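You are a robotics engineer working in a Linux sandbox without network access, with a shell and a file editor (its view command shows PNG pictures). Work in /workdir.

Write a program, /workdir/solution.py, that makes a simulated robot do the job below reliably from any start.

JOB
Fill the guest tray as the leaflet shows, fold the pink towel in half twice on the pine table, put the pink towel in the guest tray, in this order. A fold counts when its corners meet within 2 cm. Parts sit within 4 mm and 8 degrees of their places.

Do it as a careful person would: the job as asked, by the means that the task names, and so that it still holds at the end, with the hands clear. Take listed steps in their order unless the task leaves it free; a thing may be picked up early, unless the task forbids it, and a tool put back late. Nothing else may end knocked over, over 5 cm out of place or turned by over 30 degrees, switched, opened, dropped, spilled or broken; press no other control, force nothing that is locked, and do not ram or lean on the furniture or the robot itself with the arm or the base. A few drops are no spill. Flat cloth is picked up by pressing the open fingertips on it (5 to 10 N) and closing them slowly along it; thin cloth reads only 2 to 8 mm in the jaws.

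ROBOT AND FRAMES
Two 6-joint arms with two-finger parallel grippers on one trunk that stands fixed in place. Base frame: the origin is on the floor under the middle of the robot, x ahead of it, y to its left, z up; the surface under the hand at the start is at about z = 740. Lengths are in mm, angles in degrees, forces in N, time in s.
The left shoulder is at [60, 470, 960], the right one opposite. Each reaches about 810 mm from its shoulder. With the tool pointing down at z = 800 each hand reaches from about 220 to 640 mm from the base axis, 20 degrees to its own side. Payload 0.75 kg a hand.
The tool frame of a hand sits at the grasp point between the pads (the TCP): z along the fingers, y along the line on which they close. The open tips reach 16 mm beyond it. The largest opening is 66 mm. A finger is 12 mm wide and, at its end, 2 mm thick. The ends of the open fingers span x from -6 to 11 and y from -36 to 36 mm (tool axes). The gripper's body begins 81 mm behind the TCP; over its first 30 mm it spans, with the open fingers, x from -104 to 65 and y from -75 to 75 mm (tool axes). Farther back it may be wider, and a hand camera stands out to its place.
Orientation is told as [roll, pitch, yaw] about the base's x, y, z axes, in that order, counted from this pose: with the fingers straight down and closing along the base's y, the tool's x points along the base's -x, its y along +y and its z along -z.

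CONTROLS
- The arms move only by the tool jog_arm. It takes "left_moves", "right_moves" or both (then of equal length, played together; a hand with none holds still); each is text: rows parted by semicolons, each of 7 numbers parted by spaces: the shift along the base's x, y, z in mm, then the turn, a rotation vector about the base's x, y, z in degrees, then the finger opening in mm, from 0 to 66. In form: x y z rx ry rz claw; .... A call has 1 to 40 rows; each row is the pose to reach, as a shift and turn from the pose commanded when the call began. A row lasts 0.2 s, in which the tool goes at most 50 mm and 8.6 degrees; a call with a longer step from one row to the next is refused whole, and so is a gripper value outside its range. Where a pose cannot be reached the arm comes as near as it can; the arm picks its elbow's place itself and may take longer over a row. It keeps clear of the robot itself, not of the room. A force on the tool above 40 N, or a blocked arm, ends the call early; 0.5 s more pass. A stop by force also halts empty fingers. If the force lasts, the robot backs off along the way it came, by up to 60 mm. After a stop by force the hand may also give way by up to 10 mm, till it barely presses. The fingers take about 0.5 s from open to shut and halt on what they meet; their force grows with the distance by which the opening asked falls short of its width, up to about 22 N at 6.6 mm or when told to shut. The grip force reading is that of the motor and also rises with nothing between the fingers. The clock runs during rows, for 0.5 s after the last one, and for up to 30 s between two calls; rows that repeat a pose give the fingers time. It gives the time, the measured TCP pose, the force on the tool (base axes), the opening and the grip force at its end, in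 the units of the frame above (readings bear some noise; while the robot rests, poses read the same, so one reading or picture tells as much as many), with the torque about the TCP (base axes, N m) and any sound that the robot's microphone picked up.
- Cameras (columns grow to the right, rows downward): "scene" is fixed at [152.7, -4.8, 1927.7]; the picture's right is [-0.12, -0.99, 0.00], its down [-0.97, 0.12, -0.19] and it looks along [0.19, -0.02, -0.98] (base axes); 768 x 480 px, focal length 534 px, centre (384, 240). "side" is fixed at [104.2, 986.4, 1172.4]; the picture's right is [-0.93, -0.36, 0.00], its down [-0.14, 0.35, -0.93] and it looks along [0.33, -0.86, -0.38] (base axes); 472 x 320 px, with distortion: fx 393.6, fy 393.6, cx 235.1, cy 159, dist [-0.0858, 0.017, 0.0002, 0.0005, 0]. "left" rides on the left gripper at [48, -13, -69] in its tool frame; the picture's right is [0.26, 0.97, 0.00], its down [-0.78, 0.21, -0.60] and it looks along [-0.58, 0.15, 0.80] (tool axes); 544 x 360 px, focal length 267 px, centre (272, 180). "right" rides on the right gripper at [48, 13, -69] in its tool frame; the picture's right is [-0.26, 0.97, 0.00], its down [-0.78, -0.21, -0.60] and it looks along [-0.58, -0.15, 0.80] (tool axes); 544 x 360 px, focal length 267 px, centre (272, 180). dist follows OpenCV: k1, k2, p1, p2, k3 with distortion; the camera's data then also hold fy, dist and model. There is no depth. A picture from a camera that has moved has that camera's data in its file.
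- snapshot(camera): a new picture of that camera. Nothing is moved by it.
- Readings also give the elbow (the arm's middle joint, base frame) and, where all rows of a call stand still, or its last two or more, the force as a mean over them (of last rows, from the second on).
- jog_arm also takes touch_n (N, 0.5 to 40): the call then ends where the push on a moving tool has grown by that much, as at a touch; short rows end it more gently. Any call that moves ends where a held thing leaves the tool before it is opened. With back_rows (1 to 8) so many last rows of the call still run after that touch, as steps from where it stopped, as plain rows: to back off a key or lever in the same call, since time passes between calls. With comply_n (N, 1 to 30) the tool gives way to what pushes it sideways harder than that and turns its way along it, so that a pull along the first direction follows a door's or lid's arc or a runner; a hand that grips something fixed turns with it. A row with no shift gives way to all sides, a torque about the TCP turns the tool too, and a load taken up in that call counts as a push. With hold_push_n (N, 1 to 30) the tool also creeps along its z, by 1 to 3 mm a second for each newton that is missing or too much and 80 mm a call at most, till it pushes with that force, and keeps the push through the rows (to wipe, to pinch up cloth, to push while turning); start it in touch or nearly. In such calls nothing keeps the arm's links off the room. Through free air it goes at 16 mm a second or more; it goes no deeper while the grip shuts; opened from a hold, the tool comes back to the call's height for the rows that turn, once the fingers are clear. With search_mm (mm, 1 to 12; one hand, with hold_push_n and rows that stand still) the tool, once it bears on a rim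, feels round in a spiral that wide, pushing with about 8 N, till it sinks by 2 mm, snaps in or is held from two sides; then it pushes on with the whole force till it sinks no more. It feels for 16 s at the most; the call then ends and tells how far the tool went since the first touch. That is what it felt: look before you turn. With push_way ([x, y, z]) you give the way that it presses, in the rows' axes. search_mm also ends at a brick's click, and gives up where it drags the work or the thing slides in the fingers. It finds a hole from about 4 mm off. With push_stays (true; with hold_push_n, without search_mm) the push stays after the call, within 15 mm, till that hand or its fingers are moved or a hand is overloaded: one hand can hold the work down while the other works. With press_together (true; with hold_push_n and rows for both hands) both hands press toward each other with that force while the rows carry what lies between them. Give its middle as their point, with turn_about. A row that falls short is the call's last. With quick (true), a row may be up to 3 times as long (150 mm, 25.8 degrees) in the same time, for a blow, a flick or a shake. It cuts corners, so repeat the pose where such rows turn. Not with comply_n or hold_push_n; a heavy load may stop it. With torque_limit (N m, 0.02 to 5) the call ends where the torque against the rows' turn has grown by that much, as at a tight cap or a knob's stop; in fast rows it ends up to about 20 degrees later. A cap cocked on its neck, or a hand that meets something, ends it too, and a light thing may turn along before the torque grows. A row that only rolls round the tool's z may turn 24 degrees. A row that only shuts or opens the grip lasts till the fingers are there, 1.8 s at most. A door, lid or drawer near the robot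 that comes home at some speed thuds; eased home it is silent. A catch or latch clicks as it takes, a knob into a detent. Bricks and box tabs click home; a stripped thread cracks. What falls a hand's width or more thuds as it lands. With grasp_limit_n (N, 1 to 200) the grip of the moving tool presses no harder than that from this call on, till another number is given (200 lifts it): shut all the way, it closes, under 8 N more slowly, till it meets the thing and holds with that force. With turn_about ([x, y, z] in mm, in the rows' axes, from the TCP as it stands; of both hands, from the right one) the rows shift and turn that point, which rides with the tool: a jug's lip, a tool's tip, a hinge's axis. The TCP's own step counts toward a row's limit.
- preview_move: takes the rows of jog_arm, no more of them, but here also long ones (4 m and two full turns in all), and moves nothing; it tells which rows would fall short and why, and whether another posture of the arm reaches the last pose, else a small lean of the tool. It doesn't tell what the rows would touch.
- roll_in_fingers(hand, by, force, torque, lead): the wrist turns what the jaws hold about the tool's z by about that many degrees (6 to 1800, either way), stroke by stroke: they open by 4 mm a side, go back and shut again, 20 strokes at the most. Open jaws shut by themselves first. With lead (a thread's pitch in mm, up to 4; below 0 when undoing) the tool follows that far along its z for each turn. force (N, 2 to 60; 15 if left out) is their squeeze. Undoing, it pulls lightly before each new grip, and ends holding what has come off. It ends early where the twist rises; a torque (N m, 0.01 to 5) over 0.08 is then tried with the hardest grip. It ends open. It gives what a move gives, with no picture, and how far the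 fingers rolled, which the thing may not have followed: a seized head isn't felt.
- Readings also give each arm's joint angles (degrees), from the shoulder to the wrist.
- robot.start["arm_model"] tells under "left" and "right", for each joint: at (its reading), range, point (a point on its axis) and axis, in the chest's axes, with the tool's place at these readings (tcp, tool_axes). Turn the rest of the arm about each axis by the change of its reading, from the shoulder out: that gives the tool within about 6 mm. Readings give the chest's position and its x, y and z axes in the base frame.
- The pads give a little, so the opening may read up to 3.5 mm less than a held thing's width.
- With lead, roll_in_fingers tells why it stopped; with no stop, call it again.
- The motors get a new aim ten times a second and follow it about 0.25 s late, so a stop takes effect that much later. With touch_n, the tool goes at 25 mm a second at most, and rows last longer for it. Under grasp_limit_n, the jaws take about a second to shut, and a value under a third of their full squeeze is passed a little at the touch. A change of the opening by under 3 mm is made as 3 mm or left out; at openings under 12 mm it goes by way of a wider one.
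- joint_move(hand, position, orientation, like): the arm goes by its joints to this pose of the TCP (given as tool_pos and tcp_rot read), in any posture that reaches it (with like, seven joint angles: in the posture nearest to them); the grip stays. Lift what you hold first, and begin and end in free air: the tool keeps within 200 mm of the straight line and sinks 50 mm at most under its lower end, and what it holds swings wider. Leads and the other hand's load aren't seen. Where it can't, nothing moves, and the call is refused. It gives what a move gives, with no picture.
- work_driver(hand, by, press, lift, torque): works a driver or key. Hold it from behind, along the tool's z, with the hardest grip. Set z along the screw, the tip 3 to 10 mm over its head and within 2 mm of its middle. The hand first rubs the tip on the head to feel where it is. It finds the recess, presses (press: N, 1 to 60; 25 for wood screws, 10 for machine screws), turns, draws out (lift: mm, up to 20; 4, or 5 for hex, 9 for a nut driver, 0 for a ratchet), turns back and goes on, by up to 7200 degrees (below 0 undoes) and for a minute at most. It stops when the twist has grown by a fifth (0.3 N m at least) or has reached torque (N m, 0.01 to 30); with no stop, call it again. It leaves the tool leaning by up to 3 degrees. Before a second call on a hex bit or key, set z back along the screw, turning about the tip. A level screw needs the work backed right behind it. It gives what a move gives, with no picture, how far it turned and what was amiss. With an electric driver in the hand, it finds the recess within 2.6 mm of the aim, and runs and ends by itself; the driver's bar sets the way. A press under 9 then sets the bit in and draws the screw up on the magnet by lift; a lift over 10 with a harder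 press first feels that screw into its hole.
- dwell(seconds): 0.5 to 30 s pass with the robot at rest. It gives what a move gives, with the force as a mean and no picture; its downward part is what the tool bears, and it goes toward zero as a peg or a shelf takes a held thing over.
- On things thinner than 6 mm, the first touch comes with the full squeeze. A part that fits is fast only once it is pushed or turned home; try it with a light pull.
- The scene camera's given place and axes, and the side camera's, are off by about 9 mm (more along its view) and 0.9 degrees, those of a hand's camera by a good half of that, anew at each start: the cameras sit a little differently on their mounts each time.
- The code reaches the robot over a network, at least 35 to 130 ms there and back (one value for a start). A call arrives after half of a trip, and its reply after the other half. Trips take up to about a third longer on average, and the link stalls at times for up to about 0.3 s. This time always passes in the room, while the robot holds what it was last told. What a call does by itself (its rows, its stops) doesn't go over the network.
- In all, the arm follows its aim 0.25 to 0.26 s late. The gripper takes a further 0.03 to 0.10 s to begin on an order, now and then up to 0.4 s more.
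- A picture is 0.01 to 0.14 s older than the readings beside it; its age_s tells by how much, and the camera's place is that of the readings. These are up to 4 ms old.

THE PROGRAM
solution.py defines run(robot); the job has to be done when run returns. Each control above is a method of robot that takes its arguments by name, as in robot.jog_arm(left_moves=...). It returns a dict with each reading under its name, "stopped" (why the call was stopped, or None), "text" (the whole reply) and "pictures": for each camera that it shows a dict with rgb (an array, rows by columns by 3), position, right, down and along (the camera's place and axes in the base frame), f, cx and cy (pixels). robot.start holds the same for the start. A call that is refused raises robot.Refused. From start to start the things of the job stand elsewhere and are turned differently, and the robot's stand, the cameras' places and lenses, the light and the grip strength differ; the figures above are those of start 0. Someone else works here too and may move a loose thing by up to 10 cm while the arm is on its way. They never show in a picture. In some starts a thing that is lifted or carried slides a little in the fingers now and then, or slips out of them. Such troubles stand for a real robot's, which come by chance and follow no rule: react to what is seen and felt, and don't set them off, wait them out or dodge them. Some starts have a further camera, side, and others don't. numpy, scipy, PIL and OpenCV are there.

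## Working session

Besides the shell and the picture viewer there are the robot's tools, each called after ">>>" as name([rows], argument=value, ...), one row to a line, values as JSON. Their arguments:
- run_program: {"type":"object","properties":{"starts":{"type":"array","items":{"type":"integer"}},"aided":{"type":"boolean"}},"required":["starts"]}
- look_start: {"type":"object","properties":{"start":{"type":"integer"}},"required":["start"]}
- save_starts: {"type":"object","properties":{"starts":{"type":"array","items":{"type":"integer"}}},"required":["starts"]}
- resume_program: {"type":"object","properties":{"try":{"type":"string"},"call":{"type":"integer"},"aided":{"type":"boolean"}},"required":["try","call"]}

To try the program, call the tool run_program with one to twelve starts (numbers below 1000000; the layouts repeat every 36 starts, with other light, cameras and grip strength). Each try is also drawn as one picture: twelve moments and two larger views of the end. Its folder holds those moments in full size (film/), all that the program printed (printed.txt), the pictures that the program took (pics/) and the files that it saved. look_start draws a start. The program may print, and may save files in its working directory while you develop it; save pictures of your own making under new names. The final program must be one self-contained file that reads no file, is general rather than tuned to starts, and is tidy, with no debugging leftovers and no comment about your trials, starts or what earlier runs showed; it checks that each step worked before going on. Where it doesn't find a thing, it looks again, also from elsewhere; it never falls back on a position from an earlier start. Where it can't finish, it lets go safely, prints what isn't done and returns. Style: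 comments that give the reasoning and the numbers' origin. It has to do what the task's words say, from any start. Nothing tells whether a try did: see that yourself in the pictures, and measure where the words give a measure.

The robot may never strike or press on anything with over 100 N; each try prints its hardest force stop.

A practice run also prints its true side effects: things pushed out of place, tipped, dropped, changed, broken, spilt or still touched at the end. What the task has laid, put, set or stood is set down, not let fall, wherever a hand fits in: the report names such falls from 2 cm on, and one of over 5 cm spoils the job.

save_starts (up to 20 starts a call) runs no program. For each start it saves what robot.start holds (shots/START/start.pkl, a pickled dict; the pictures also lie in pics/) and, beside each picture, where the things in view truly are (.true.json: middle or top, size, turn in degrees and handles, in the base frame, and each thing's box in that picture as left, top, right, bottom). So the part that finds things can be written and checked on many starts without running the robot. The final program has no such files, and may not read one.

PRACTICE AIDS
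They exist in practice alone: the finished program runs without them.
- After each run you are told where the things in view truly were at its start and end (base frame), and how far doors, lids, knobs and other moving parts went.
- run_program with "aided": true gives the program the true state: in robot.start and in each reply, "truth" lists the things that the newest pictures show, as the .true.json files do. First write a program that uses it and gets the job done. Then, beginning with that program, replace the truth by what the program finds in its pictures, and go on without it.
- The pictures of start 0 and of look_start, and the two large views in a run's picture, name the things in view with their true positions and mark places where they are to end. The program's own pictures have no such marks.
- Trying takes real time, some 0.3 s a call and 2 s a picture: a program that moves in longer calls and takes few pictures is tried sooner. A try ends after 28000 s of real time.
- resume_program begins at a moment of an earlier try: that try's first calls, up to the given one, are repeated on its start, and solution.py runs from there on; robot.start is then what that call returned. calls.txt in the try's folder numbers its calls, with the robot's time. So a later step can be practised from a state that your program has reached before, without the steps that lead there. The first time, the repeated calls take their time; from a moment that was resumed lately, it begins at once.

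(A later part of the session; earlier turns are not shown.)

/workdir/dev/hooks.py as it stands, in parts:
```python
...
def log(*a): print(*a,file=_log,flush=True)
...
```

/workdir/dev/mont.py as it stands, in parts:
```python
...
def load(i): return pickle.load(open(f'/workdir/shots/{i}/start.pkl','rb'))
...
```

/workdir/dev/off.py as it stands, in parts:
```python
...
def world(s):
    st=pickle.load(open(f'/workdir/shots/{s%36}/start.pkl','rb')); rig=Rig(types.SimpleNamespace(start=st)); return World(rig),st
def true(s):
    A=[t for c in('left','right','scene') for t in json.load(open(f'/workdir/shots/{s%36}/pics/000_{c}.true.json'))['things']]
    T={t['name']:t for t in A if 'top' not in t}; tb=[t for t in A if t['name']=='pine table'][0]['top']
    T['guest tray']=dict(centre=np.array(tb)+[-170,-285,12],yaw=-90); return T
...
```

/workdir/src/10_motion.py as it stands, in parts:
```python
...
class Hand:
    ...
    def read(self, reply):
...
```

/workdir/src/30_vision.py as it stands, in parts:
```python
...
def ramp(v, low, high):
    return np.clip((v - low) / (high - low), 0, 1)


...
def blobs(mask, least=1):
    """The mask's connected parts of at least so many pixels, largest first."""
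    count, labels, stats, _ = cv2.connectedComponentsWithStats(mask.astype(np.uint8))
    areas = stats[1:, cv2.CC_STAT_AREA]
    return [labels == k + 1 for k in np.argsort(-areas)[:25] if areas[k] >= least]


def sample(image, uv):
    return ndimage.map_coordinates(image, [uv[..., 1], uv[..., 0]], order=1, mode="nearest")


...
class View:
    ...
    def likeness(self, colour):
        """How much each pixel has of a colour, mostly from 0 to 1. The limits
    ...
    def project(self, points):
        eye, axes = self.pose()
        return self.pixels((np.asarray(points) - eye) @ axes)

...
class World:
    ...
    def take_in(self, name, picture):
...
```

```bash
cd /workdir && cat src/20_shapes.py src/30_vision.py
```

```text
# --------------------------------------------------------------------------
# The things' shapes, in mm, each about the middle of its foot
# --------------------------------------------------------------------------

def ring(z, half_x, half_y=None, corner=None):
    """Points round a level circle, or round a rectangle with rounded corners."""
    half_y = half_x if half_y is None else half_y
    corner = half_x if corner is None else corner
    a = np.radians(np.arange(5.625, 360, 11.25))
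    return np.stack([np.sign(np.cos(a)) * (half_x - corner) + corner * np.cos(a),
                     np.sign(np.sin(a)) * (half_y - corner) + corner * np.sin(a), np.full(len(a), z)], 1)


class Piece:
    """A convex piece of a thing, whose outline shows as an edge of `colour`.
    The points `cut` close it where the thing goes on, so no edge is sought there."""

    def __init__(self, colour, points, cut=()):
        self.colour = colour
        self.points = np.vstack([*points, *cut])
        self.cut = np.arange(len(self.points)) >= sum(map(len, points))


def bottle(colour):
    # The white label hides the colour below z = 38.
    return [Piece(colour, [ring(56, 15), ring(64, 10.5)], [ring(38, 15)]),
            Piece(colour, [ring(78, 10.5), ring(79, 9.7)], [ring(64, 10.5)])]


def finger_section(side, width, back):
    """The corners of a finger's cross-section so far back from its tip, in
    tool axes. It is a wedge; the slopes come from its outline at five openings."""
    return np.array([[x, side * (width / 2 + y), TIP - back]
                     for x in (-2.5 - 0.365 * back, 7.5 + 0.193 * back) for y in (0.1 * back, 1.6 + 0.447 * back)])


def finger_pair(width):
    return [Piece("dark", [finger_section(side, width, 0)], [finger_section(side, width, 30)]) for side in (-1, 1)]


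# The tray's pockets: middle, then half sizes and corner radius. They are cut into a board at z = 12.
BOARD_Z, POCKET_Z, TRAY_HEIGHT = 12.0, 5.0, 24.0
TRAY_HALF = np.array([140.0, 146.0])
POCKETS = {"soap dish": ((-79.5, -95.6), (44, 29.9, 0.5)), "tumbler": ((89.5, -95.8), (28.3,)),
           "guest shampoo": ((10.5, -117.5), (16.3,)), "guest lotion": ((10.5, -74.0), (16.3,))}
TOWEL_BAY = np.array([0.0, 47.0, 5.0])

SHAPES = {
    "guest tray": [Piece("dark", [ring(z, *TRAY_HALF, 0.5) for z in (0, TRAY_HEIGHT)])]
    + [Piece("dark", [ring(BOARD_Z, *size) + [*middle, 0]]) for middle, size in POCKETS.values()],
    "soap dish": [Piece("white", [ring(20, 42, 27.5, 7), ring(19, 42.5, 28, 7.5)], [ring(10, 42.5, 28, 7.5)])],
    "guest soap": [Piece("yellow", [ring(z, 33 - k, 20 - k, 6 - k) for z, k in ((0, 4), (1.2, 1.2), (4, 0), (20, 0), (22.8, 1.2), (24, 4))])],
    # The tumbler's lower wall mirrors the wood and is no use.
    "tumbler": [Piece("teal", [ring(87.5, 28)], [ring(65, 27.5)])],
    "guest shampoo": bottle("orange"),
    "guest lotion": bottle("purple"),
}
# Each thing as one convex solid that stands on z = 0.
SOLIDS = {name: np.vstack([piece.points for piece in pieces] + [pieces[0].points * [1, 1, 0]])
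          for name, pieces in SHAPES.items()}


# --------------------------------------------------------------------------
# Pictures
# --------------------------------------------------------------------------

def ramp(v, low, high):
    return np.clip((v - low) / (high - low), 0, 1)


def grown(mask, px):
    return cv2.dilate(mask.astype(np.uint8), cv2.getStructuringElement(cv2.MORPH_ELLIPSE, (2 * px + 1,) * 2)) > 0


def blobs(mask, least=1):
    """The mask's connected parts of at least so many pixels, largest first."""
    count, labels, stats, _ = cv2.connectedComponentsWithStats(mask.astype(np.uint8))
    areas = stats[1:, cv2.CC_STAT_AREA]
    return [labels == k + 1 for k in np.argsort(-areas)[:25] if areas[k] >= least]


def sample(image, uv):
    return ndimage.map_coordinates(image, [uv[..., 1], uv[..., 0]], order=1, mode="nearest")


def compose(a, b):
    """The pose b, given in the frame a, in the frame that a is given in."""
    return a[0] + a[1] @ b[0], a[1] @ b[1]


def relative(a, b):
    """The pose b as seen from the pose a."""
    return a[1].T @ (b[0] - a[0]), a[1].T @ b[1]


def inverse(a):
    return -a[1].T @ a[0], a[1].T


def raised(pose, by):
    return pose[0] + by * UP, pose[1]


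def given_pose(picture):
    axes = np.array([picture["right"], picture["down"], picture["along"]], float).T
    return np.array(picture["position"], float), Rotation.from_matrix(axes).as_matrix()


class Body:
    """A camera or a thing. Its pose is kept in the base frame or, while it
    has a holder, in that hand's tool frame."""

    def __init__(self, name, pose=None, holder=None):
        self.name, self.local, self.holder = name, pose, holder
        self.pieces = SHAPES.get(name)
        self.solid = SOLIDS.get(name)

    def nudged(self, d):
        return self.local[0] + d[:3], rot_vec(d[3:]) @ self.local[1]

    def pose(self):
        return compose(self.holder.pose(), self.local) if self.holder else self.local

    @property
    def place(self):
        return self.pose()[0]

    @property
    def yaw(self):
        return heading(self.pose()[1][:, 0])


class View:
    """One picture. Colours are taken as log ratios and counted from the
    wood's, which cancels the camera's cast, the light and the shadows."""

    def __init__(self, picture, camera):
        self.camera, self.hand = camera, camera.holder
        self.f = picture["f"]
        self.centre = np.array([picture["cx"], picture["cy"]]) - 0.5
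        self.q = self.hand and self.hand.q
        self.rgb = picture["rgb"]
        r, g, b = cv2.split(cv2.GaussianBlur(self.rgb.astype(np.float32), (0, 0), 0.6) + 8)
        tones = np.stack([np.log(r / g), np.log(b / g), np.log((r + g + b) / 3)])
        self.size = np.array(r.shape[::-1])
        if camera.wood is None:
            camera.wood = self.wood_tones(tones)
        self.red, self.blue, self.light = tones - camera.wood[:, None, None]
        self.maps = {}

    def wood_tones(self, tones):
        """The commonest warm, light colour on the table ahead of the robot."""
        uv = np.stack(np.meshgrid(*map(np.arange, self.size)), -1)
        ground = self.hit(uv, TABLE_Z)
        ahead = (np.abs(ground[..., 0] - 580) < 300) & (np.abs(ground[..., 1]) < 550)
        warm = ahead & (tones[0] - tones[1] > 0.2) & (tones[1] < -0.1)
        return np.median(tones[:, warm & (tones[2] > np.median(tones[2, warm]) - 0.2)], axis=1)

    def likeness(self, colour):
        """How much each pixel has of a colour, mostly from 0 to 1. The limits
        lie between the clusters that the things form in (red, blue, light)."""
        if colour not in self.maps:
            red, blue, light = self.red, self.blue, self.light
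            self.maps[colour] = np.float32({
                "dark": lambda: -1.5 * np.exp(light),
                "brown": lambda: ramp(light, -0.3, -0.6) * ramp(red, -0.1, 0.0) * ramp(blue, 0.6, 0.45),
                "white": lambda: ramp(blue - red, 0.05, 0.45) * ramp(red, 0.06, -0.04) * ramp(red, -0.55, -0.35)
                * ramp(light, -0.9, -0.55),
                "yellow": lambda: ramp(blue, -0.05, -0.35) * ramp(red + 0.15 * blue, 0.08, -0.02),
                "orange": lambda: ramp(blue, -0.1, -0.5) * ramp(red + 0.15 * blue, 0.0, 0.1) * ramp(light, -1.5, -1.0),
                "teal": lambda: ramp(red, -0.2, -0.7) * ramp(blue, 0.0, 0.2),
                "purple": lambda: ramp(blue - 0.7 * np.abs(red - 0.08), 0.3, 0.7),
                "pink": lambda: ramp(blue, 0.05, 0.3) * ramp(red, -0.05, 0.07) * ramp(blue - 0.7 * red, 0.62, 0.5)
                * ramp(light + 2 * blue, -0.5, -0.1),
                "robot": lambda: (light < -0.7) & (red < 0.03) & (red > -0.45) & (blue > 0.1) & (blue < 0.6),
                "wood": lambda: (np.abs(red) < 0.12) & (np.abs(blue - 0.02) < 0.16) & (light > -0.7),
            }[colour]())
        return self.maps[colour]

    def carrier(self, d=0.0):
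        return self.hand.tool(self.q + self.hand.zero + d) if self.hand else (np.zeros(3), np.eye(3))

    def pose(self):
        return compose(self.carrier(), self.camera.local)

    def pixels(self, points):
        """Where points given in the camera's own frame appear."""
        return points[..., :2] / np.maximum(points[..., 2:], 1.0) * self.f + self.centre

    def project(self, points):
        eye, axes = self.pose()
        return self.pixels((np.asarray(points) - eye) @ axes)

    def hit(self, uv, z):
        """Where the rays through these pixels come down to the height z."""
        eye, axes = self.pose()
        flat = (np.asarray(uv, float) - self.centre) / self.f
        rays = np.concatenate([flat, np.ones_like(flat[..., :1])], -1) @ axes.T
        return eye + rays * (z - eye[2]) / np.minimum(rays[..., 2:], -1e-3)

    def within(self, uv, margin=3):
        return ((uv > margin) & (uv < self.size - 1 - margin)).all(-1)

    def outline(self, pieces, pose):
        """Points along the outlines of a thing at this pose in the camera's
        frame: in the thing's frame, with their outward normals in the picture."""
        hulls, points, normals = [], [], []
        for piece in pieces:
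            seen = piece.points @ pose[1].T + pose[0]
            if seen[:, 2].min() < 8:
                hulls.append(None)
                continue
            uv = self.pixels(seen)
            order = cv2.convexHull(uv.astype(np.float32), returnPoints=False)[:, 0]
            hulls.append(uv[order].astype(np.float32))
            a, b = order, np.roll(order, -1)
            keep = ~(piece.cut[a] & piece.cut[b])
            a, b = a[keep], b[keep]
            lengths = np.linalg.norm(uv[b] - uv[a], axis=1)
            ends = np.cumsum(lengths)
            along = np.arange(0.5, ends[-1], np.clip(ends[-1] / 70, 1.5, 7))
            k = np.searchsorted(ends, along)
            t = (1 - (ends[k] - along) / lengths[k])[:, None]
            points.append(piece.points[a[k]] * (1 - t) + piece.points[b[k]] * t)
            normals.append(unit(uv[b[k]] - uv[a[k]])[:, ::-1] * [1, -1])
        if not points:
            return np.zeros((0, 3)), np.zeros((0, 2))
        points, normals = np.vstack(points), np.vstack(normals)
        if len(pieces) == len(POCKETS) + 1:
            # The tray's walls hide the edges of its pockets from a low eye.
            eye = -pose[1].T @ pose[0]
            rim = points + (eye - points) * (TRAY_HEIGHT - BOARD_Z) / (eye[2] - BOARD_Z)
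            shown = (np.abs(points[:, 2] - BOARD_Z) > 0.01) | (np.abs(rim[:, :2] - [0, -95.5]) < [131.5, 42]).all(1)
        else:
            outside = self.pixels(points @ pose[1].T + pose[0]) + normals
            shown = np.array([all(hull is None or cv2.pointPolygonTest(hull, tuple(p), False) < 0 for hull in hulls)
                              for p in outside])
        return points[shown], normals[shown]


# --------------------------------------------------------------------------
# What the robot believes: its own errors and the things' poses
# --------------------------------------------------------------------------

# Spreads (three shifts in mm, three turns in degrees) of a thing that has just been found or put down.
STANDING = (60, 60, 0.3, 0.2, 0.2, 15)
# The share of each joint's error that changes with the posture, in degrees, and the way it takes to change.
SAG, SAG_WAY = 0.15, 200.0
SHIFT = (7, 7, 4, 0, 0, 0)


class World:
    """A Kalman filter over the joints' offsets, the cameras' mounts and the
    things' poses. Each outline that is fitted to a picture improves them all,
    so the arms' errors of several degrees are learnt as the work goes on."""

    def __init__(self, rig):
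        self.rig = rig
        start = rig.robot.start["pictures"]
        self.cameras = {"scene": Body("scene", given_pose(start["scene"]))}
        for hand in rig.hands:
            self.cameras[hand.name] = Body(hand.name, relative(hand.tool(hand.q), given_pose(start[hand.name])), hand)
        self.things = {name: Body(name) for name in SHAPES}
        self.fingers = {hand: Body("fingers", (np.zeros(3), np.eye(3)), hand) for hand in rig.hands}
        blocks = [*self.cameras.values(), *self.things.values(), *self.fingers.values(),
                  *itertools.product(rig.hands, ("offset", "sag", "shift")), "swell"]
        self.block = {key: slice(6 * k, 6 * k + 6) for k, key in enumerate(blocks)}
        self.cov = np.zeros((6 * len(blocks),) * 2)
        # The errors' sizes are those that the robot's description gives.
        for camera in self.cameras.values():
            camera.wood = None
            self.doubt(camera, (6, 4, 7, 0.4, 0.4, 0.4) if camera.holder else (9, 9, 16, 0.8, 0.8, 0.8))
        for hand in rig.hands:
            self.doubt((hand, "offset"), (0.6, 0.6, 0.8, 2, 2, 2))
            self.doubt((hand, "sag"), (SAG,) * 6)
            self.doubt((hand, "shift"), SHIFT)
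        self.sag = {hand: np.zeros(6) for hand in rig.hands}
        self.last_seen_from = {hand: hand.place for hand in rig.hands}

    def doubt(self, key, spread):
        """Forget what was known about a block, but for its mean."""
        k = self.block[key]
        self.cov[k], self.cov[:, k] = 0, 0
        self.cov[k, k] = np.diag(np.square(spread))

    def look(self, name):
        return self.take_in(name, self.rig.robot.snapshot(camera=name)["pictures"][name])

    def take_in(self, name, picture):
        view = View(picture, self.cameras[name])
        hand = view.hand
        if hand:
            place = view.carrier()[0]
            kept = 0.98 * np.exp(-norm(place - self.last_seen_from[hand]) / SAG_WAY)
            self.last_seen_from[hand] = place
            k = self.block[hand, "sag"]
            self.cov[k] *= kept
            self.cov[:, k] *= kept
            self.cov[k, k] += (1 - kept ** 2) * SAG ** 2 * np.eye(6)
            hand.zero = hand.zero - (1 - kept) * self.sag[hand]
            self.sag[hand] = kept * self.sag[hand]
            self.fingers[hand].pieces = finger_pair(hand.width)
        return view

    def seen_pose(self, view, thing, d=None):
        """A thing's pose in the camera's frame, with the belief changed by d."""
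        d = np.zeros(len(self.cov)) if d is None else d
        eye, pose = view.camera.nudged(d[self.block[view.camera]]), thing.nudged(d[self.block[thing]])
        if thing.holder is not view.hand:
            if view.hand:
                offset, sag, shift = (d[self.block[view.hand, kind]] for kind in ("offset", "sag", "shift"))
                eye = compose(view.carrier(offset + sag), eye)
                eye = eye[0] + shift[:3], eye[1]
            if thing.holder:
                pose = compose(thing.holder.pose(), pose)
        return relative(eye, pose)

    def hidden(self, view, thing):
        """The pixels where the robot or another thing may cover this one."""
        cover = np.zeros(view.size[::-1], np.uint8)
        if thing.name != "fingers":
            cover |= cv2.morphologyEx(np.uint8(view.likeness("robot")), cv2.MORPH_OPEN, np.ones((3, 3)))
        if thing.name == "guest tray":
            cover |= view.likeness("pink") > 0.5
        depth = norm(self.seen_pose(view, thing)[0])
        for other in [*self.things.values(), self.fingers.get(view.hand)]:
            if other is None or other is thing or other.local is None or other.name == "guest tray":
                continue
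            p, axes = self.seen_pose(view, other)
            if thing.name == "guest tray" or other.holder or norm(p) < depth:
                for points in [piece.points for piece in other.pieces] if other.solid is None else [other.solid]:
                    seen = points @ axes.T + p
                    if seen[:, 2].min() > 8:
                        cv2.fillConvexPoly(cover, cv2.convexHull(np.int32(view.pixels(seen).round())), 1)
        return grown(cover, 4 if view.hand else 2)

    def match(self, view, thing, span):
        """Slide the thing's outline over the picture by up to `span` pixels.
        Returns the best contrast across it, and that shift."""
        pose = self.seen_pose(view, thing)
        points, normals = view.outline(thing.pieces, pose)
        uv = view.pixels(points @ pose[1].T + pose[0])
        shown = view.within(uv)
        if shown.sum() < 10:
            return 0.0, np.zeros(2)
        uv, normals = uv[shown], normals[shown]
        image, best = view.likeness(thing.pieces[0].colour), np.zeros(2)
        for step, reach in ((max(1.0, span / 12), span), (0.5, max(1.0, span / 12))):
            line = np.arange(-reach, reach + 0.01, step)
            shifts = best + np.stack(np.meshgrid(line, line), -1).reshape(-1, 2)
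            at, across = uv + shifts[:, None], normals * max(1.5, step)
            scores = np.clip(sample(image, at - across) - sample(image, at + across), -0.5, 0.7).mean(1)
            best = shifts[scores.argmax()]
        return scores.max(), best

    def fit(self, view, thing, share=0.55, least=0.2):
        """Fit the thing's outline to the picture's edges. The belief is updated
        only if edges lie along `share` of what is not hidden and `least` of
        the whole, and the change is plausible. Returns whether it was."""
        # Blur and the colour's limits shift a whole outline in or out, so its size tells little.
        self.doubt("swell", (0.7, 0, 0, 0, 0, 0))
        keys = ["swell", view.camera, thing] + [key for key in self.block if isinstance(key, tuple) and key[0] is view.hand]
        free = np.concatenate([np.arange(len(self.cov))[self.block[key]] for key in keys])
        free = free[np.diag(self.cov)[free] > 0]
        prior = self.cov[np.ix_(free, free)]
        image, hidden = view.likeness(thing.pieces[0].colour), self.hidden(view, thing)
        d = np.zeros(len(self.cov))
        for round_, reach in enumerate((7, 5, 4, 3, 2.5, 2.5)):
            pose = self.seen_pose(view, thing, d)
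            points, normals = view.outline(thing.pieces, pose)
            seen = points @ pose[1].T + pose[0]
            uv = view.pixels(seen) + d[free[0]] * normals
            shown, whole = view.within(uv), len(uv)
            if shown.sum() < 12:
                return False
            points, normals, seen, uv = points[shown], normals[shown], seen[shown], uv[shown]
            slopes = [np.ones(len(uv))]
            for k in free[1:]:
                p, axes = self.seen_pose(view, thing, d + 0.01 * (np.arange(len(d)) == k))
                slopes.append(((view.pixels(points @ axes.T + p) - view.pixels(seen)) * normals).sum(1) / 0.01)
            slopes = np.array(slopes).T
            shift = np.zeros(2)
            if round_ == 0:
                spread = np.sqrt(np.einsum("ij,jk,ik->i", slopes, prior, slopes).max())
                shift = self.match(view, thing, np.clip(3 * spread, 3, 48 if view.hand else 10))[1]
            offsets, found = nearest_edges(image, uv + shift, normals, reach if view.hand else 0.6 * reach)
            offsets += normals @ shift
            column, row = np.clip(uv + shift, 0, view.size - 1).round().astype(int).T
            shown = ~hidden[row, column] & view.within(uv + shift)
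            found &= shown
            if found.sum() < 12:
                return False
            # An edge is good to 0.4 px and a shape to 0.2 mm; neighbours err alike, so 20 count at most.
            noise = np.hypot(0.4, 0.2 * view.f / seen[:, 2])
            misfit = offsets - normals @ shift
            for _ in range(3):
                weights = found / (1 + (misfit / (noise * reach / 2)) ** 2) / noise ** 2 / max(1, found.sum() / 20)
                information = slopes.T @ (weights[:, None] * slopes)
                step = np.linalg.solve(information + np.linalg.inv(prior),
                                       slopes.T @ (weights * (offsets + slopes @ d[free])))
                misfit = offsets - slopes @ (step - d[free])
            d[free] = step
        good = found & (np.abs(misfit) < 2.5 * noise)
        pull = np.linalg.solve(prior, d[free])
        self.last = dict(uv=uv, normals=normals, offsets=offsets, good=good, shown=shown, chi=pull @ d[free], misfit=misfit, points=points, swell=d[free[0]])
        if good.sum() < max(12, share * shown.sum(), least * whole) or pull @ d[free] > 45:
            return False
        link = self.cov[:, free].copy()
        self.cov -= link @ np.linalg.solve(np.eye(len(free)) + information @ prior, information) @ link.T
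        self.cov = (self.cov + self.cov.T) / 2
        self.correct(link @ pull)
        return True

    def correct(self, d):
        for key, k in self.block.items():
            if isinstance(key, tuple):
                hand, kind = key
                if kind == "shift":
                    hand.shift, hand.shoulder = hand.shift + d[k][:3], hand.shoulder + d[k][:3]
                else:
                    hand.zero = hand.zero + d[k]
                if kind == "sag":
                    self.sag[hand] = self.sag[hand] + d[k]
            elif isinstance(key, Body) and key.local is not None:
                key.local = key.nudged(d[k])

    def find_fingers(self, view):
        """The first fit of the fingers, which tells where their camera sits.
        It may be 20 mm off along its view, which makes them a quarter larger."""
        camera, fingers = view.camera, self.fingers[view.hand]
        p, axes = camera.local
        trials = []
        for depth in range(-21, 22, 3):
            camera.local = (p + depth * axes[:, 2], axes)
            for span in (48, 8):
                score, shift = self.match(view, fingers, span)
                # A shift in the picture is mostly one of the camera across its view.
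                away = (TIP * UP - camera.local[0]) @ axes[:, 2]
                camera.local = (camera.local[0] - axes[:, :2] @ shift * away / view.f, axes)
            trials.append((score, camera.local))
        camera.local = max(trials, key=lambda trial: trial[0])[1]
        if self.fit(view, fingers, 0.75):
            return True
        camera.local = (p, axes)
        return False

    def find(self, view, thing, near=None):
        """Look for a thing anywhere on the table, or within 160 mm of `near`:
        try its outline at each patch of its colour. Returns whether it is there."""
        tray = thing.name == "guest tray"
        top = thing.solid[:, 2].max()
        yaws = range(-30, 31, 3) if tray else range(0, 180, 10) if top < 30 else [0]
        before, trials = (thing.local, thing.holder, self.cov.copy()), []
        thing.holder = None
        for blob in blobs(view.likeness("brown" if tray else thing.pieces[0].colour) > 0.5, 15):
            place = at_height(view.hit(np.argwhere(blob).mean(0)[::-1], TABLE_Z + 0.8 * top), TABLE_Z)
            if not (150 < place[0] < 900 and abs(place[1]) < 800) or near is not None and norm(place - near) > 160:
                continue
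            corners = view.project(np.vstack([piece.points for piece in thing.pieces]) + place)
            size = blob.sum() / cv2.contourArea(cv2.convexHull(np.float32(corners)))
            # The leaflet and the walls have white patches too, but no wood round them.
            around = grown(blob, 7) & ~grown(blob, 3) & ~(view.likeness("robot") > 0)
            if not 0.15 < size < 2.5 or near is None and view.likeness("wood")[around].sum() < 0.5 * around.sum():
                continue
            for yaw in yaws:
                thing.local = (place, rot_z(yaw))
                score, shift = self.match(view, thing, np.clip(0.5 * np.sqrt(blob.sum()), 4, 40))
                head = view.project(place + top * UP)
                trials.append((score, at_height(view.hit(head + shift, TABLE_Z + top), TABLE_Z), yaw))
        for score, place, yaw in sorted(trials, key=lambda trial: -trial[0])[:2]:
            thing.local = (place, rot_z(yaw))
            self.doubt(thing, STANDING)
            if score > 0.2 and self.fit(view, thing, least=0.45):
                return True
        thing.local, thing.holder, self.cov = before
        return False


def nearest_edges(image, uv, normals, reach):
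    """Along each normal, the offset of the steepest fall within `reach`
    pixels, to a fraction of a pixel, and whether there is a clear one."""
    line = np.arange(-reach - 1, reach + 1.01, 0.5)
    profile = sample(image, uv[:, None] + line[:, None] * normals[:, None])
    fall, line = profile[:, :-3] - profile[:, 3:], (line[:-3] + line[3:]) / 2
    rows = np.arange(len(uv))
    k = np.clip((fall * np.exp(-0.5 * (line / reach) ** 2)).argmax(1), 1, len(line) - 2)
    for _ in range(2):
        k = np.clip(k + (fall[rows, k + 1] > fall[rows, k]) - (fall[rows, k - 1] > fall[rows, k]), 1, len(line) - 2)
    a, b, c = (fall[rows, k + i] for i in (-1, 0, 1))
    offsets = line[k] + 0.5 * np.clip((a - c) / (2 * np.minimum(a - 2 * b + c, -1e-6)), -1, 1)
    return offsets, (b > 0.08) & (b >= a) & (b >= c)
```

```bash
cd /workdir && cat src/40_table.py dev/hooks.py dev/off.py dev/build.sh dev/exp3.py
```

```text
# --------------------------------------------------------------------------
# The table: what stands on it, and how the hands get about above it
# --------------------------------------------------------------------------

CELL = 4.0
CORNER = np.array([120.0, -800.0])       # of the map, whose rows run along x
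GROUND = np.stack(np.meshgrid(CORNER[0] + CELL * np.arange(200), CORNER[1] + CELL * np.arange(400), [TABLE_Z],
                              indexing="ij"), -1)[:, :, 0]
HEAP_HEIGHT, LEAFLET_HEIGHT = 65.0, 270.0


def cells(points):
    """The map's (row, column) under each point."""
    return tuple(np.clip(((points[..., :2] - CORNER) / CELL).round().astype(int), 0, np.array(GROUND.shape[:2]) - 1).T)


def hull_mask(rows, columns):
    mask = np.zeros(GROUND.shape[:2], np.uint8)
    return cv2.fillConvexPoly(mask, cv2.convexHull(np.stack([columns, rows], 1).astype(np.int32)), 1) > 0


def gripper_points(hand, width):
    """Points all over the gripper, in tool axes: the fingers, the underside
    of the body as the robot's description gives it, and the camera."""
    fingers = [finger_section(side, width, back) for side in (-1, 1) for back in (0, 8, 16, 25, 35, 50, 65, 80, 97)]
    body = [[x, y, -81] for x in np.linspace(-104, 65, 12) for y in np.linspace(-75, 75, 11) if abs(y) < 35 or abs(x) < 45]
    camera = np.array(list(itertools.product((-16, 0, 16), repeat=3))) + [54, -14 * hand.side, -74]
    return np.vstack(fingers + [body, camera])


class Table:
    """Keeps a map of heights and moves the hands clear of it."""

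    def __init__(self, robot):
        self.rig = Rig(robot)
        self.world = World(self.rig)
        self.things = self.world.things
        self.tray = self.things["guest tray"]
        self.top = self.towel = self.leaflet = np.zeros(GROUND.shape[:2], bool)

    def heights(self, without=None, margin=8.0):
        """The height of what is in the way at each cell, widened by a margin."""
        heights = np.maximum(self.towel * HEAP_HEIGHT, self.leaflet * LEAFLET_HEIGHT)
        for thing in self.things.values():
            if thing.local is not None and thing is not without and not thing.holder:
                points = thing.solid @ thing.local[1].T + thing.local[0]
                heights = np.maximum(heights, hull_mask(*cells(points)) * (points[:, 2].max() - TABLE_Z))
        size = 2 * int(margin / CELL) + 1
        return TABLE_Z + cv2.dilate(heights, cv2.getStructuringElement(cv2.MORPH_ELLIPSE, (size, size)))

    def bulk(self, hand):
        """The gripper and what it holds, as points in tool axes."""
        held = [thing.solid @ thing.local[1].T + thing.local[0] for thing in self.things.values() if thing.holder is hand]
        return np.vstack([gripper_points(hand, hand.width)] + held)

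    @staticmethod
    def clearance(points, pose, heights):
        points = points @ pose[1].T + pose[0]
        return (points[:, 2] - heights[cells(points)]).min()

    def travel(self, goals, clear=15.0, step=40.0):
        """Bring each hand to its pose: straight up, across as low as is safe,
        since a thing that slips then falls least, and straight down."""
        heights, paths = self.heights(margin=16), {}
        for hand, goal in goals.items():
            here, points = hand.pose(), self.bulk(hand)
            way = [blend(here, goal, t) for t in np.linspace(0, 1, rows_needed(here, goal, 12, 5) + 1)]
            level = max(pose[0][2] + clear - self.clearance(points, pose, heights) for pose in way)
            paths[hand] = [raised(pose, max(0, level - pose[0][2])) for pose in (here, goal)] + [goal]
        self.rig.move(paths, step)
        if self.rig.stopped:
            raise Failed("a move was stopped: " + self.rig.stopped)

    def park(self, *hands):
        """Beside the shoulders, where the arms hide nothing from the scene camera."""
        goals = {hand: (np.array([230, 630 * hand.side, 1020.0]), tool_axes(20 * hand.side))
                 for hand in hands or self.rig.hands}
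        away = {hand: goal for hand, goal in goals.items() if norm(hand.place - goal[0]) > 40}
        if away:
            self.travel(away, 40, 48)
        for hand, goal in goals.items():
            if not hand.lag_known:
                self.rig.jump(hand, *goal)

    def overview(self):
        """Park, and map the table from the scene camera. Returns the view."""
        self.park()
        view = self.world.look("scene")
        uv = view.project(GROUND)
        wood, pink, white = ((sample(view.likeness(colour), uv) > 0.5) & view.within(uv, 0) for colour in ("wood", "pink", "white"))
        self.top = hull_mask(*np.nonzero(blobs(ndimage.binary_opening(wood, iterations=3))[0]))
        self.towel = np.any(blobs(ndimage.binary_opening(pink, iterations=2), 100) + [np.zeros_like(pink)], axis=0)
        # The leaflet is the one white thing on the table of over 100 square centimetres.
        sheets = blobs(ndimage.binary_opening(white & ndimage.binary_erosion(self.top, iterations=3)), 10000 / CELL ** 2)
        self.leaflet = hull_mask(*np.nonzero(sheets[0])) if sheets else np.zeros_like(white)
        return view

    def look_pose(self, hand, target, yaw, tilt, distance):
        """A pose from which the target shows between the fingers, just beyond their tips."""
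        eye, axes = self.world.cameras[hand.name].local
        tool = tool_axes(yaw, tilt)
        return target - tool @ (eye + distance * axes @ unit([0, -0.3, 1])), tool

    def follow(self, view, thing, near=None):
        """Fit a thing where it was, or else find it where it has got to."""
        return thing.local is not None and self.world.fit(view, thing) or self.world.find(view, thing, near)

    def survey(self):
        """Find the things, then let each hand look at them from several sides,
        which tells the filter the arm's errors."""
        rig, world = self.rig, self.world
        for hand in rig.hands:
            rig.jump(hand, at_height(hand.place, max(hand.place[2], 1020)), hand.axes)
        view = self.overview()
        for thing in self.things.values():
            world.find(view, thing)
        parts = [thing.place for thing in self.things.values() if thing is not self.tray and thing.local is not None]
        if self.tray.local is None or not parts:
            raise Failed("the tray and its parts are not to be seen")
        targets = {rig.left: np.mean(parts, axis=0), rig.right: self.tray.place}
        with_fingers = set()
        for turn, tilt, distance in ((0, 0, 360), (55, 12, 340), (10, -18, 300), (-55, 10, 340), (-10, 32, 330)):
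            poses = {hand: self.look_pose(hand, target, hand.bearing(target) + turn * hand.side, tilt, distance)
                     for hand, target in targets.items()}
            self.travel(poses, 50)
            for hand in rig.hands:
                view = world.look(hand.name)
                if hand not in with_fingers and world.find_fingers(view):
                    with_fingers.add(hand)
                for thing in self.things.values():
                    if thing.local is not None:
                        world.fit(view, thing, least=0.35)
        if len(with_fingers) < 2:
            raise Failed("a hand's camera does not show its fingers")

# ---- dev hooks
import pickle, time
np.set_printoptions(linewidth=200,suppress=True,precision=1)
_log=open('log.txt','w')
def log(*a): print(*a,file=_log,flush=True)
def truth(r,name='pink towel'):
    for t in r.get('truth',[]):
        if t['name']==name and 'top' not in t: return t
REC=[]; TRUTH={}
_look=World.look
def _rec_look(self,name):
    r=self.rig.robot.snapshot(camera=name); h=self.cameras[name].holder
    for t in r.get('truth',[]):
        if 'top' not in t: TRUTH[t['name']]=t
    REC.append(dict(cam=name,pic=r['pictures'][name],q=h and h.q.copy(),width=h and h.width,truth=r.get('truth'),time=getattr(self.rig,'time',0)))
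    log('LOOK',len(REC)-1,name,'t=%.1f'%getattr(self.rig,'time',0))
    return self.take_in(name,r['pictures'][name])
World.look=_rec_look
def err(t):
    T=TRUTH.get(t.name)
    if T is None or t.local is None: return ''
    p,A=t.pose(); c=p+A[:,2]*t.solid[:,2].max()/2
    return 'err %s%s tilt %.1f/%s'%(c-T['centre'],' yaw %.1f'%wrap(t.yaw-T['yaw']-90,180) if 'soap' in t.name or 'tray' in t.name else '',np.degrees(np.arccos(min(1,A[2,2]))),T.get('tilt'))
_fit=World.fit
def _log_fit(self,view,thing,*a,**k):
    self.last=None; ok=_fit(self,view,thing,*a,**k); L=self.last
    if L: log('   fit',thing.name,ok,'%d/%d/%d chi %.1f sd %.2f'%(L['good'].sum(),L['shown'].sum(),len(L['good']),L['chi'],L['misfit'][L['good']].std() if L['good'].any() else 9),err(thing) if ok else '')
    return ok
World.fit=_log_fit
def dump(): pickle.dump(REC,open('log.pkl','wb'))
# offline helpers: exec this
import glob,pickle,json,sys,types,time
exec(''.join(open(f).read() for f in sorted(glob.glob('/workdir/src/*.py'))))
np.set_printoptions(linewidth=220,suppress=True,precision=2)
def world(s):
    st=pickle.load(open(f'/workdir/shots/{s%36}/start.pkl','rb')); rig=Rig(types.SimpleNamespace(start=st)); return World(rig),st
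def true(s):
    A=[t for c in('left','right','scene') for t in json.load(open(f'/workdir/shots/{s%36}/pics/000_{c}.true.json'))['things']]
    T={t['name']:t for t in A if 'top' not in t}; tb=[t for t in A if t['name']=='pine table'][0]['top']
    T['guest tray']=dict(centre=np.array(tb)+[-170,-285,12],yaw=-90); return T
def draw(view,L,im=None,k=2):
    if im is None: im=cv2.resize(view.rgb,None,fx=k,fy=k,interpolation=cv2.INTER_CUBIC)
    for u,g,s in zip(L['uv'],L['good'],L['shown']):
        cv2.circle(im,tuple(np.int32((u+.5)*k*4-2)),4,(0,255,0) if g else (255,0,0) if s else (0,0,255),-1,cv2.LINE_AA,2)
    return im
def save(f,ims,cols):
    H=max(i.shape[0] for i in ims);W=max(i.shape[1] for i in ims); M=np.zeros(((len(ims)+cols-1)//cols*H,cols*W,3),np.uint8)
    for k,i in enumerate(ims): M[k//cols*H:k//cols*H+i.shape[0],k%cols*W:k%cols*W+i.shape[1]]=i
    cv2.imwrite(f,M[...,::-1])
#!/bin/bash
# build.sh [dev files appended after hooks]
cd /workdir; if [ $# -gt 0 ]; then cat src/*.py dev/hooks.py "$@" > solution.py; else cat src/*.py > solution.py; fi; python3 -m py_compile solution.py
def run(robot):
    T=Table(robot)
    try:
        T.survey(); v=T.overview()
        for t in T.things.values(): T.follow(v,t); log('END',t.name,err(t))
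        for h in T.rig.hands: log('END zero',h.zero*10,'sd',10*np.sqrt(np.diag(T.world.cov)[T.world.block[h,'offset']]))
        cv2.imwrite('map.png',np.uint8(np.clip((T.heights()-740)*2,0,200)+50*T.top)[::-1,::-1])
    finally: dump()
```

```bash
cd /workdir && cat dev/t9.py dev/t10.py dev/t14.py; ls runs; ls runs/010_start0
```

```text
exec(open('dev/off.py').read())
ims=[];bad=[]
for s in range(36):
    W,st=world(s); T=true(s); v=W.take_in('scene',st['pictures']['scene']); out=[]; t0=time.time()
    for n,t in W.things.items():
        ok=W.find(v,t); c=np.array(T[n]['centre']); u=v.project(c)
        if ok: out.append('%s %.2f %s'%(n[-5:],W.last['good'].sum()/W.last['shown'].sum(),np.int32(np.r_[(t.place-c)[:2],wrap(t.yaw-T[n]['yaw']-90,180) if 'soap' in n or 'tray' in n else 0])))
        else: out.append(n[-5:]+' ---')
        if not ok or norm((t.place-c)[:2])>60:
            k=4 if 'tray' not in n else 1; h=100//k; im=cv2.copyMakeBorder(v.rgb,100,100,100,100,0)[int(u[1])+100-h:int(u[1])+100+h,int(u[0])+100-h:int(u[0])+100+h]; im=cv2.resize(im,(200,200)); cv2.putText(im,'%d %s %s'%(s,n[-7:],ok),(2,12),0,.45,(255,0,0)); bad.append(im)
    print(s,round(time.time()-t0,1),' | '.join(out))
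save('view/a.png',bad,8)
exec(open('dev/off.py').read())
import os
def replay(s,run='010',show=None,pin=False):
    W,st=world(s); D=pickle.load(open(f'runs/{run}_start{s}/log.pkl','rb')); T=true(s); done=set(); out=[]
    for k,d in enumerate(D):
        h=W.cameras[d['cam']].holder
        if h: h.q=d['q']; h.width=d['width']
        v=W.take_in(d['cam'],d['pic'])
        if h and h not in done and W.find_fingers(v): done.add(h)
        for n,t in W.things.items():
            W.last=None
            ok=W.find(v,t) if t.local is None and not h else t.local is not None and W.fit(v,t,least=.35)
            if W.last: out.append((k,d['cam'],n,ok,W.last,v))
            if pin and k==0 and ok:
                c=at_height(T[n]['centre'],740); dd=np.zeros(len(W.cov)); idx=np.arange(len(dd))[W.block[t]][:2]; S=W.cov[np.ix_(idx,idx)]+.1*np.eye(2); K=W.cov[:,idx]@np.linalg.inv(S)
                W.correct(K@(c-t.place)[:2]); W.cov-=K@W.cov[idx]
    return W,T,out
if __name__=='__main__':
    SW={}
    for s in (0,1,2,3,5,6,8,9,13,16,19,24):
        W,T,out=replay(s); print(s,*[n[-4:]+str((t.place-T[n]['centre'])[:2].round(1)) if t.local is not None else '--' for n,t in W.things.items()],np.sqrt(np.diag(W.cov)[W.block[W.things['tumbler']]][:2]),sum(not o[3] for o in out))
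        for k,c,n,ok,L,v in out:
            if ok: SW.setdefault((n,c=='scene'),[]).append((L['swell'],L['chi'],L['good'].sum()/L['shown'].sum(),L['misfit'][L['good']].std()))
    for k in sorted(SW): print(k,np.mean(SW[k],0),np.std(SW[k],0)[0])
exec(open('dev/off.py').read())
ims=[]
for s in (5,9,16,0,6,13):
    W,st=world(s); d=pickle.load(open(f'runs/010_start{s}/log.pkl','rb'))[0]; v=W.take_in('scene',d['pic']); T=true(s)
    u=np.int32(v.project(T['guest shampoo']['centre'])); sl=(slice(u[1]-25,u[1]+25),slice(u[0]-25,u[0]+25))
    ims+= [cv2.resize(x,(250,250),interpolation=cv2.INTER_NEAREST) for x in (v.rgb[sl],np.uint8(np.dstack([v.likeness('orange')[sl],v.likeness('yellow')[sl],v.likeness('robot')[sl]])*255))]
save('view/a.png',ims,6)
A=[];B=[]
for s in range(36):
    W,st=world(s); v=W.take_in('scene',st['pictures']['scene']); T=true(s); c=np.array(T['guest tray']['centre'])
    X=c+np.stack(np.meshgrid(np.arange(-100,100,4),np.arange(-20,110,4),[0]),-1).reshape(-1,3); uv=v.project(X); f=lambda uv:np.stack([sample(m,uv) for m in(v.red,v.blue,v.light)],1)
    a=f(uv); a=a[a[:,0]>0]
    X=np.array(T['pink towel']['centre'])+np.stack(np.meshgrid(np.arange(-50,50,3),np.arange(-50,50,3),[15]),-1).reshape(-1,3); b=f(v.project(X)); b=b[(b[:,0]>0.03)&(b[:,1]>.2)]
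    if len(a)>50 and len(b)>50:
        g=lambda x:x[:,2]+x[:,1]*2+x[:,0]*1
        print(s,'tray',np.median(a,0),np.percentile(a[:,2],99).round(2),np.percentile(g(a),[50,99]),'towel',np.median(b,0),np.percentile(g(b),[1,10,50]))
003_start0
004_start0
004_start4
004_start7
005_start4
006_start7
007_start7
008_start7
009_start0
009_start22
009_start31
009_start33
009_start6
009_start9
010_start0
010_start1
010_start13
010_start16
010_start19
010_start2
010_start24
010_start3
010_start5
010_start6
010_start8
010_start9
calls.txt
film
film.png
log.pkl
log.txt
map.png
pics
printed.txt
solution.py
```

View /workdir/start0/pics/000_scene.png

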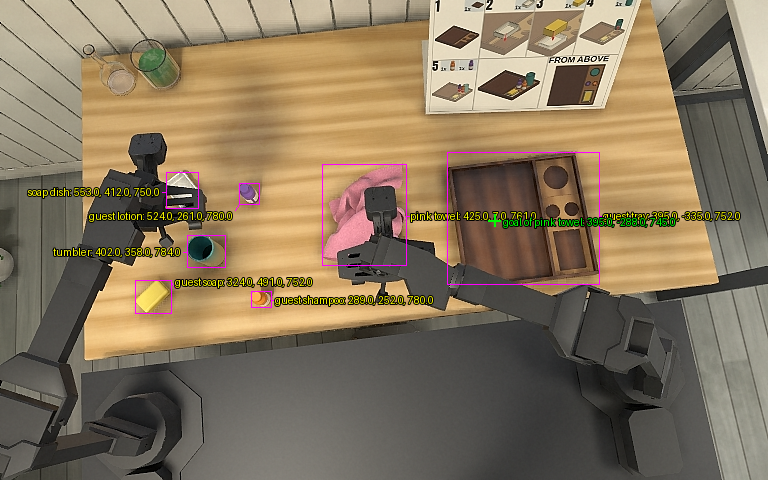

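```bash
cd /workdir && cat > dev/t15.py <<'E'
exec(open('dev/off.py').read())
for s in (0,1,2,3,5,6,8,9,13,16,19,24):
    W,st=world(s); d=pickle.load(open(f'runs/010_start{s}/log.pkl','rb'))[0]; v=W.take_in('scene',d['pic']); T=true(s)
    u=np.int32(v.project(T['guest shampoo']['centre'])); sl=(slice(u[1]-25,u[1]+25),slice(u[0]-25,u[0]+25))
    r,b,l=v.red[sl],v.blue[sl],v.light[sl]
    sc=r-b; m=blobs(sc>0.2)[0]
    u2=np.int32(v.project(T['guest soap']['centre'])); sl2=(slice(u2[1]-25,u2[1]+25),slice(u2[0]-25,u2[0]+25))
    r2,b2=v.red[sl2],v.blue[sl2]; m2=blobs(b2<-0.2); 
    tb=v.likeness('wood')>0
    X=np.stack(np.meshgrid(np.arange(280,880,4),np.arange(-100,500,4),[740]),-1).reshape(-1,3); uv=v.project(X); w=sample(v.likeness('wood'),uv)>.5
    print(s,m.sum(),'r',np.percentile(r[m],[10,50,90]),'b',np.percentile(b[m],[10,50,90]),'| soap r',np.percentile(r2[m2[0]],[10,50,90]) if m2 else '','b',np.percentile(b2[m2[0]],[10,50,90]) if m2 else '','| wood r-b',np.percentile(sample(v.red-v.blue,uv)[w],[1,50,99]),'r',np.percentile(sample(v.red,uv)[w],[1,99]))
E
python3 dev/t15.py
```

```text
0 210 r [0.12 0.2  0.34] b [-0.59 -0.27 -0.15] | soap r [-0.08 -0.08 -0.01] b [-0.4  -0.36 -0.25] | wood r-b [-0.1   0.01  0.13] r [-0.03  0.05]
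1 203 r [0.1  0.23 0.35] b [-0.53 -0.33 -0.14] | soap r [-0.15 -0.13 -0.  ] b [-0.44 -0.39 -0.25] | wood r-b [-0.1   0.01  0.12] r [-0.03  0.06]
2 228 r [0.16 0.27 0.33] b [-0.54 -0.34 -0.14] | soap r [-0.18 -0.17 -0.04] b [-0.38 -0.35 -0.25] | wood r-b [-0.1   0.    0.12] r [-0.04  0.05]
3 255 r [0.16 0.27 0.36] b [-0.5  -0.32 -0.15] | soap r [-0.08 -0.08 -0.04] b [-0.36 -0.26 -0.24] | wood r-b [-0.19 -0.01  0.11] r [-0.05  0.04]
5 86 r [0.16 0.24 0.38] b [-0.54 -0.23 -0.13] | soap r [-0.08 -0.08  0.02] b [-0.39 -0.36 -0.25] | wood r-b [-0.2  -0.    0.14] r [-0.05  0.05]
6 202 r [0.17 0.28 0.36] b [-0.67 -0.36 -0.13] | soap r [-0.08 -0.07  0.01] b [-0.45 -0.42 -0.27] | wood r-b [-0.15  0.01  0.18] r [-0.06  0.08]
8 168 r [0.14 0.26 0.3 ] b [-0.52 -0.39 -0.18] | soap r [-0.08 -0.08 -0.01] b [-0.36 -0.33 -0.25] | wood r-b [-0.18 -0.    0.14] r [-0.05  0.04]
9 212 r [0.04 0.16 0.26] b [-0.43 -0.34 -0.15] | soap r [-0.16 -0.15 -0.01] b [-0.38 -0.25 -0.21] | wood r-b [-0.16 -0.    0.13] r [-0.12  0.06]
13 136 r [0.17 0.26 0.33] b [-0.58 -0.35 -0.14] | soap r [-0.09 -0.07  0.01] b [-0.45 -0.42 -0.26] | wood r-b [-0.15  0.01  0.19] r [-0.05  0.08]
16 112 r [0.12 0.26 0.39] b [-0.7  -0.37 -0.15] | soap r [-0.1   0.05  0.08] b [-0.71 -0.37 -0.23] | wood r-b [-0.26  0.02  0.17] r [-0.1   0.05]
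19 242 r [0.13 0.23 0.34] b [-0.59 -0.31 -0.16] | soap r [-0.15 -0.13  0.  ] b [-0.41 -0.27 -0.23] | wood r-b [-0.1   0.    0.12] r [-0.04  0.04]
24 119 r [0.14 0.26 0.31] b [-0.46 -0.3  -0.13] | soap r [-0.09 -0.08 -0.03] b [-0.42 -0.38 -0.25] | wood r-b [-0.13  0.01  0.13] r [-0.04  0.05]
```

```bash
cd /workdir && python3 - <<'E'
import re
p='src/30_vision.py'; s=open(p).read()
s=s.replace('''"orange": lambda: ramp(blue, -0.1, -0.5) * ramp(red + 0.15 * blue, 0.0, 0.1) * ramp(light, -1.5, -1.0),''','''"orange": lambda: ramp(red - blue, 0.1, 0.5) * ramp(red, -0.04, 0.04) * ramp(blue, 0.05, -0.05)
                * ramp(light, -1.5, -1.0),''')
s=s.replace('''* ramp(light + 2 * blue, -0.5, -0.1),''','''* ramp(light + 2 * blue + red, 0.15, 0.5),''')
open(p,'w').write(s)
E
python3 dev/t10.py; python3 dev/t14.py >/dev/null
```

```text
0 tray[ 4.4 -1.1] dish[-3.2  1.5] soap[-3.6 -0.2] bler[-2.9  0.3] mpoo[-3. -1.] tion[-1.9  1. ] [4.84 4.7 ] 2
1 tray[2.1 5.7] dish[-1.   5.6] soap[-2.3  7. ] bler[0.8 7. ] mpoo[-0.   5.8] tion[-0.3  5.7] [4.52 5.  ] 0
2 tray[-1.  -3.4] dish[ 0.6 -1.8] soap[ 0.4 -1.5] bler[-0.1 -2.4] mpoo[ 0.2 -3.5] tion[-0.2 -2.9] [4.7  4.64] 0
3 tray[ 6.3 -3.6] dish[3.9 2.2] soap[3. 0.] bler[2.5 1.4] mpoo[1.9 1.6] tion[2.8 1.3] [4.81 4.59] 2
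5 tray[ 1.3 -4.3] dish[-1.9 -0.8] soap[-3.1  0.3] bler[-4.2 -2.1] mpoo[-4.1 -0.6] tion[-4.9 -0.6] [4.75 4.54] 2
6 tray[-1.8 -7.7] dish[ 4.8 -7. ] soap[ 3.3 -4.3] bler[ 9.  -5.5] mpoo[ 5.1 -4.1] tion[ 6.9 -1.4] [5.05 5.57] 2
8 tray[ 0.3 -3.5] dish[ 1.7 -1.9] soap[ 0.4 -2.1] bler[ 1.1 -1.8] mpoo[ 1.2 -2.3] tion[ 0.2 -2.3] [4.55 4.57] 1
9 tray[-0.4 -1.1] dish[1.2 1.9] soap[0.7 1.3] bler[1.1 1.3] mpoo[-0.2  0.8] tion[-0.1  0.6] [4.72 5.11] 2
13 tray[9.5 2.1] dish[6.5 6.5] soap[5.9 4.6] bler[7.2 5.5] mpoo[6.5 6.8] tion[6.3 7.1] [4.67 5.17] 1
16 tray[ 4.6 -1.6] dish[-1.3 -0.3] soap[-4.2 -0.8] bler[-3.  -1.8] mpoo[-3.   0.3] tion[-2.9  2.7] [4.73 4.53] 2
19 tray[ 3.3 -0.1] dish[3.8 0.9] soap[3.7 1.2] bler[1.6 0.3] mpoo[3.6 1. ] tion[3.6 1. ] [4.61 4.51] 4
24 tray[ 6.  -4.5] dish[4.7 0.2] soap[4.5 0.3] bler[4.6 1.3] mpoo[3.6 0.7] tion[ 6.1 -0.2] [4.99 4.94] 2
('guest lotion', False) [-0.7   3.63  0.99  0.25] 0.3642773383848421
('guest lotion', True) [-0.37  0.44  1.    0.26] 0.1340212081344752
('guest shampoo', False) [-0.33  2.68  0.97  0.31] 0.28783971505207406
('guest shampoo', True) [-0.02  0.38  0.99  0.3 ] 0.2651550435988902
('guest soap', False) [0.03 3.04 0.96 0.38] 0.4729450439784859
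('guest soap', True) [0.42 0.81 0.98 0.34] 0.3614462383799062
('guest tray', False) [-0.09  3.77  0.94  0.32] 0.19655709436872779
('guest tray', True) [0.02 0.51 0.96 0.25] 0.05829870204614558
('soap dish', False) [0.2  2.17 0.99 0.22] 0.4313185873897679
('soap dish', True) [0.25 0.31 1.   0.17] 0.164178815715321
('tumbler', False) [-0.86  4.5   0.9   0.31] 0.48178859183137973
('tumbler', True) [-0.89  1.92  0.98  0.22] 0.15617487770105212
```

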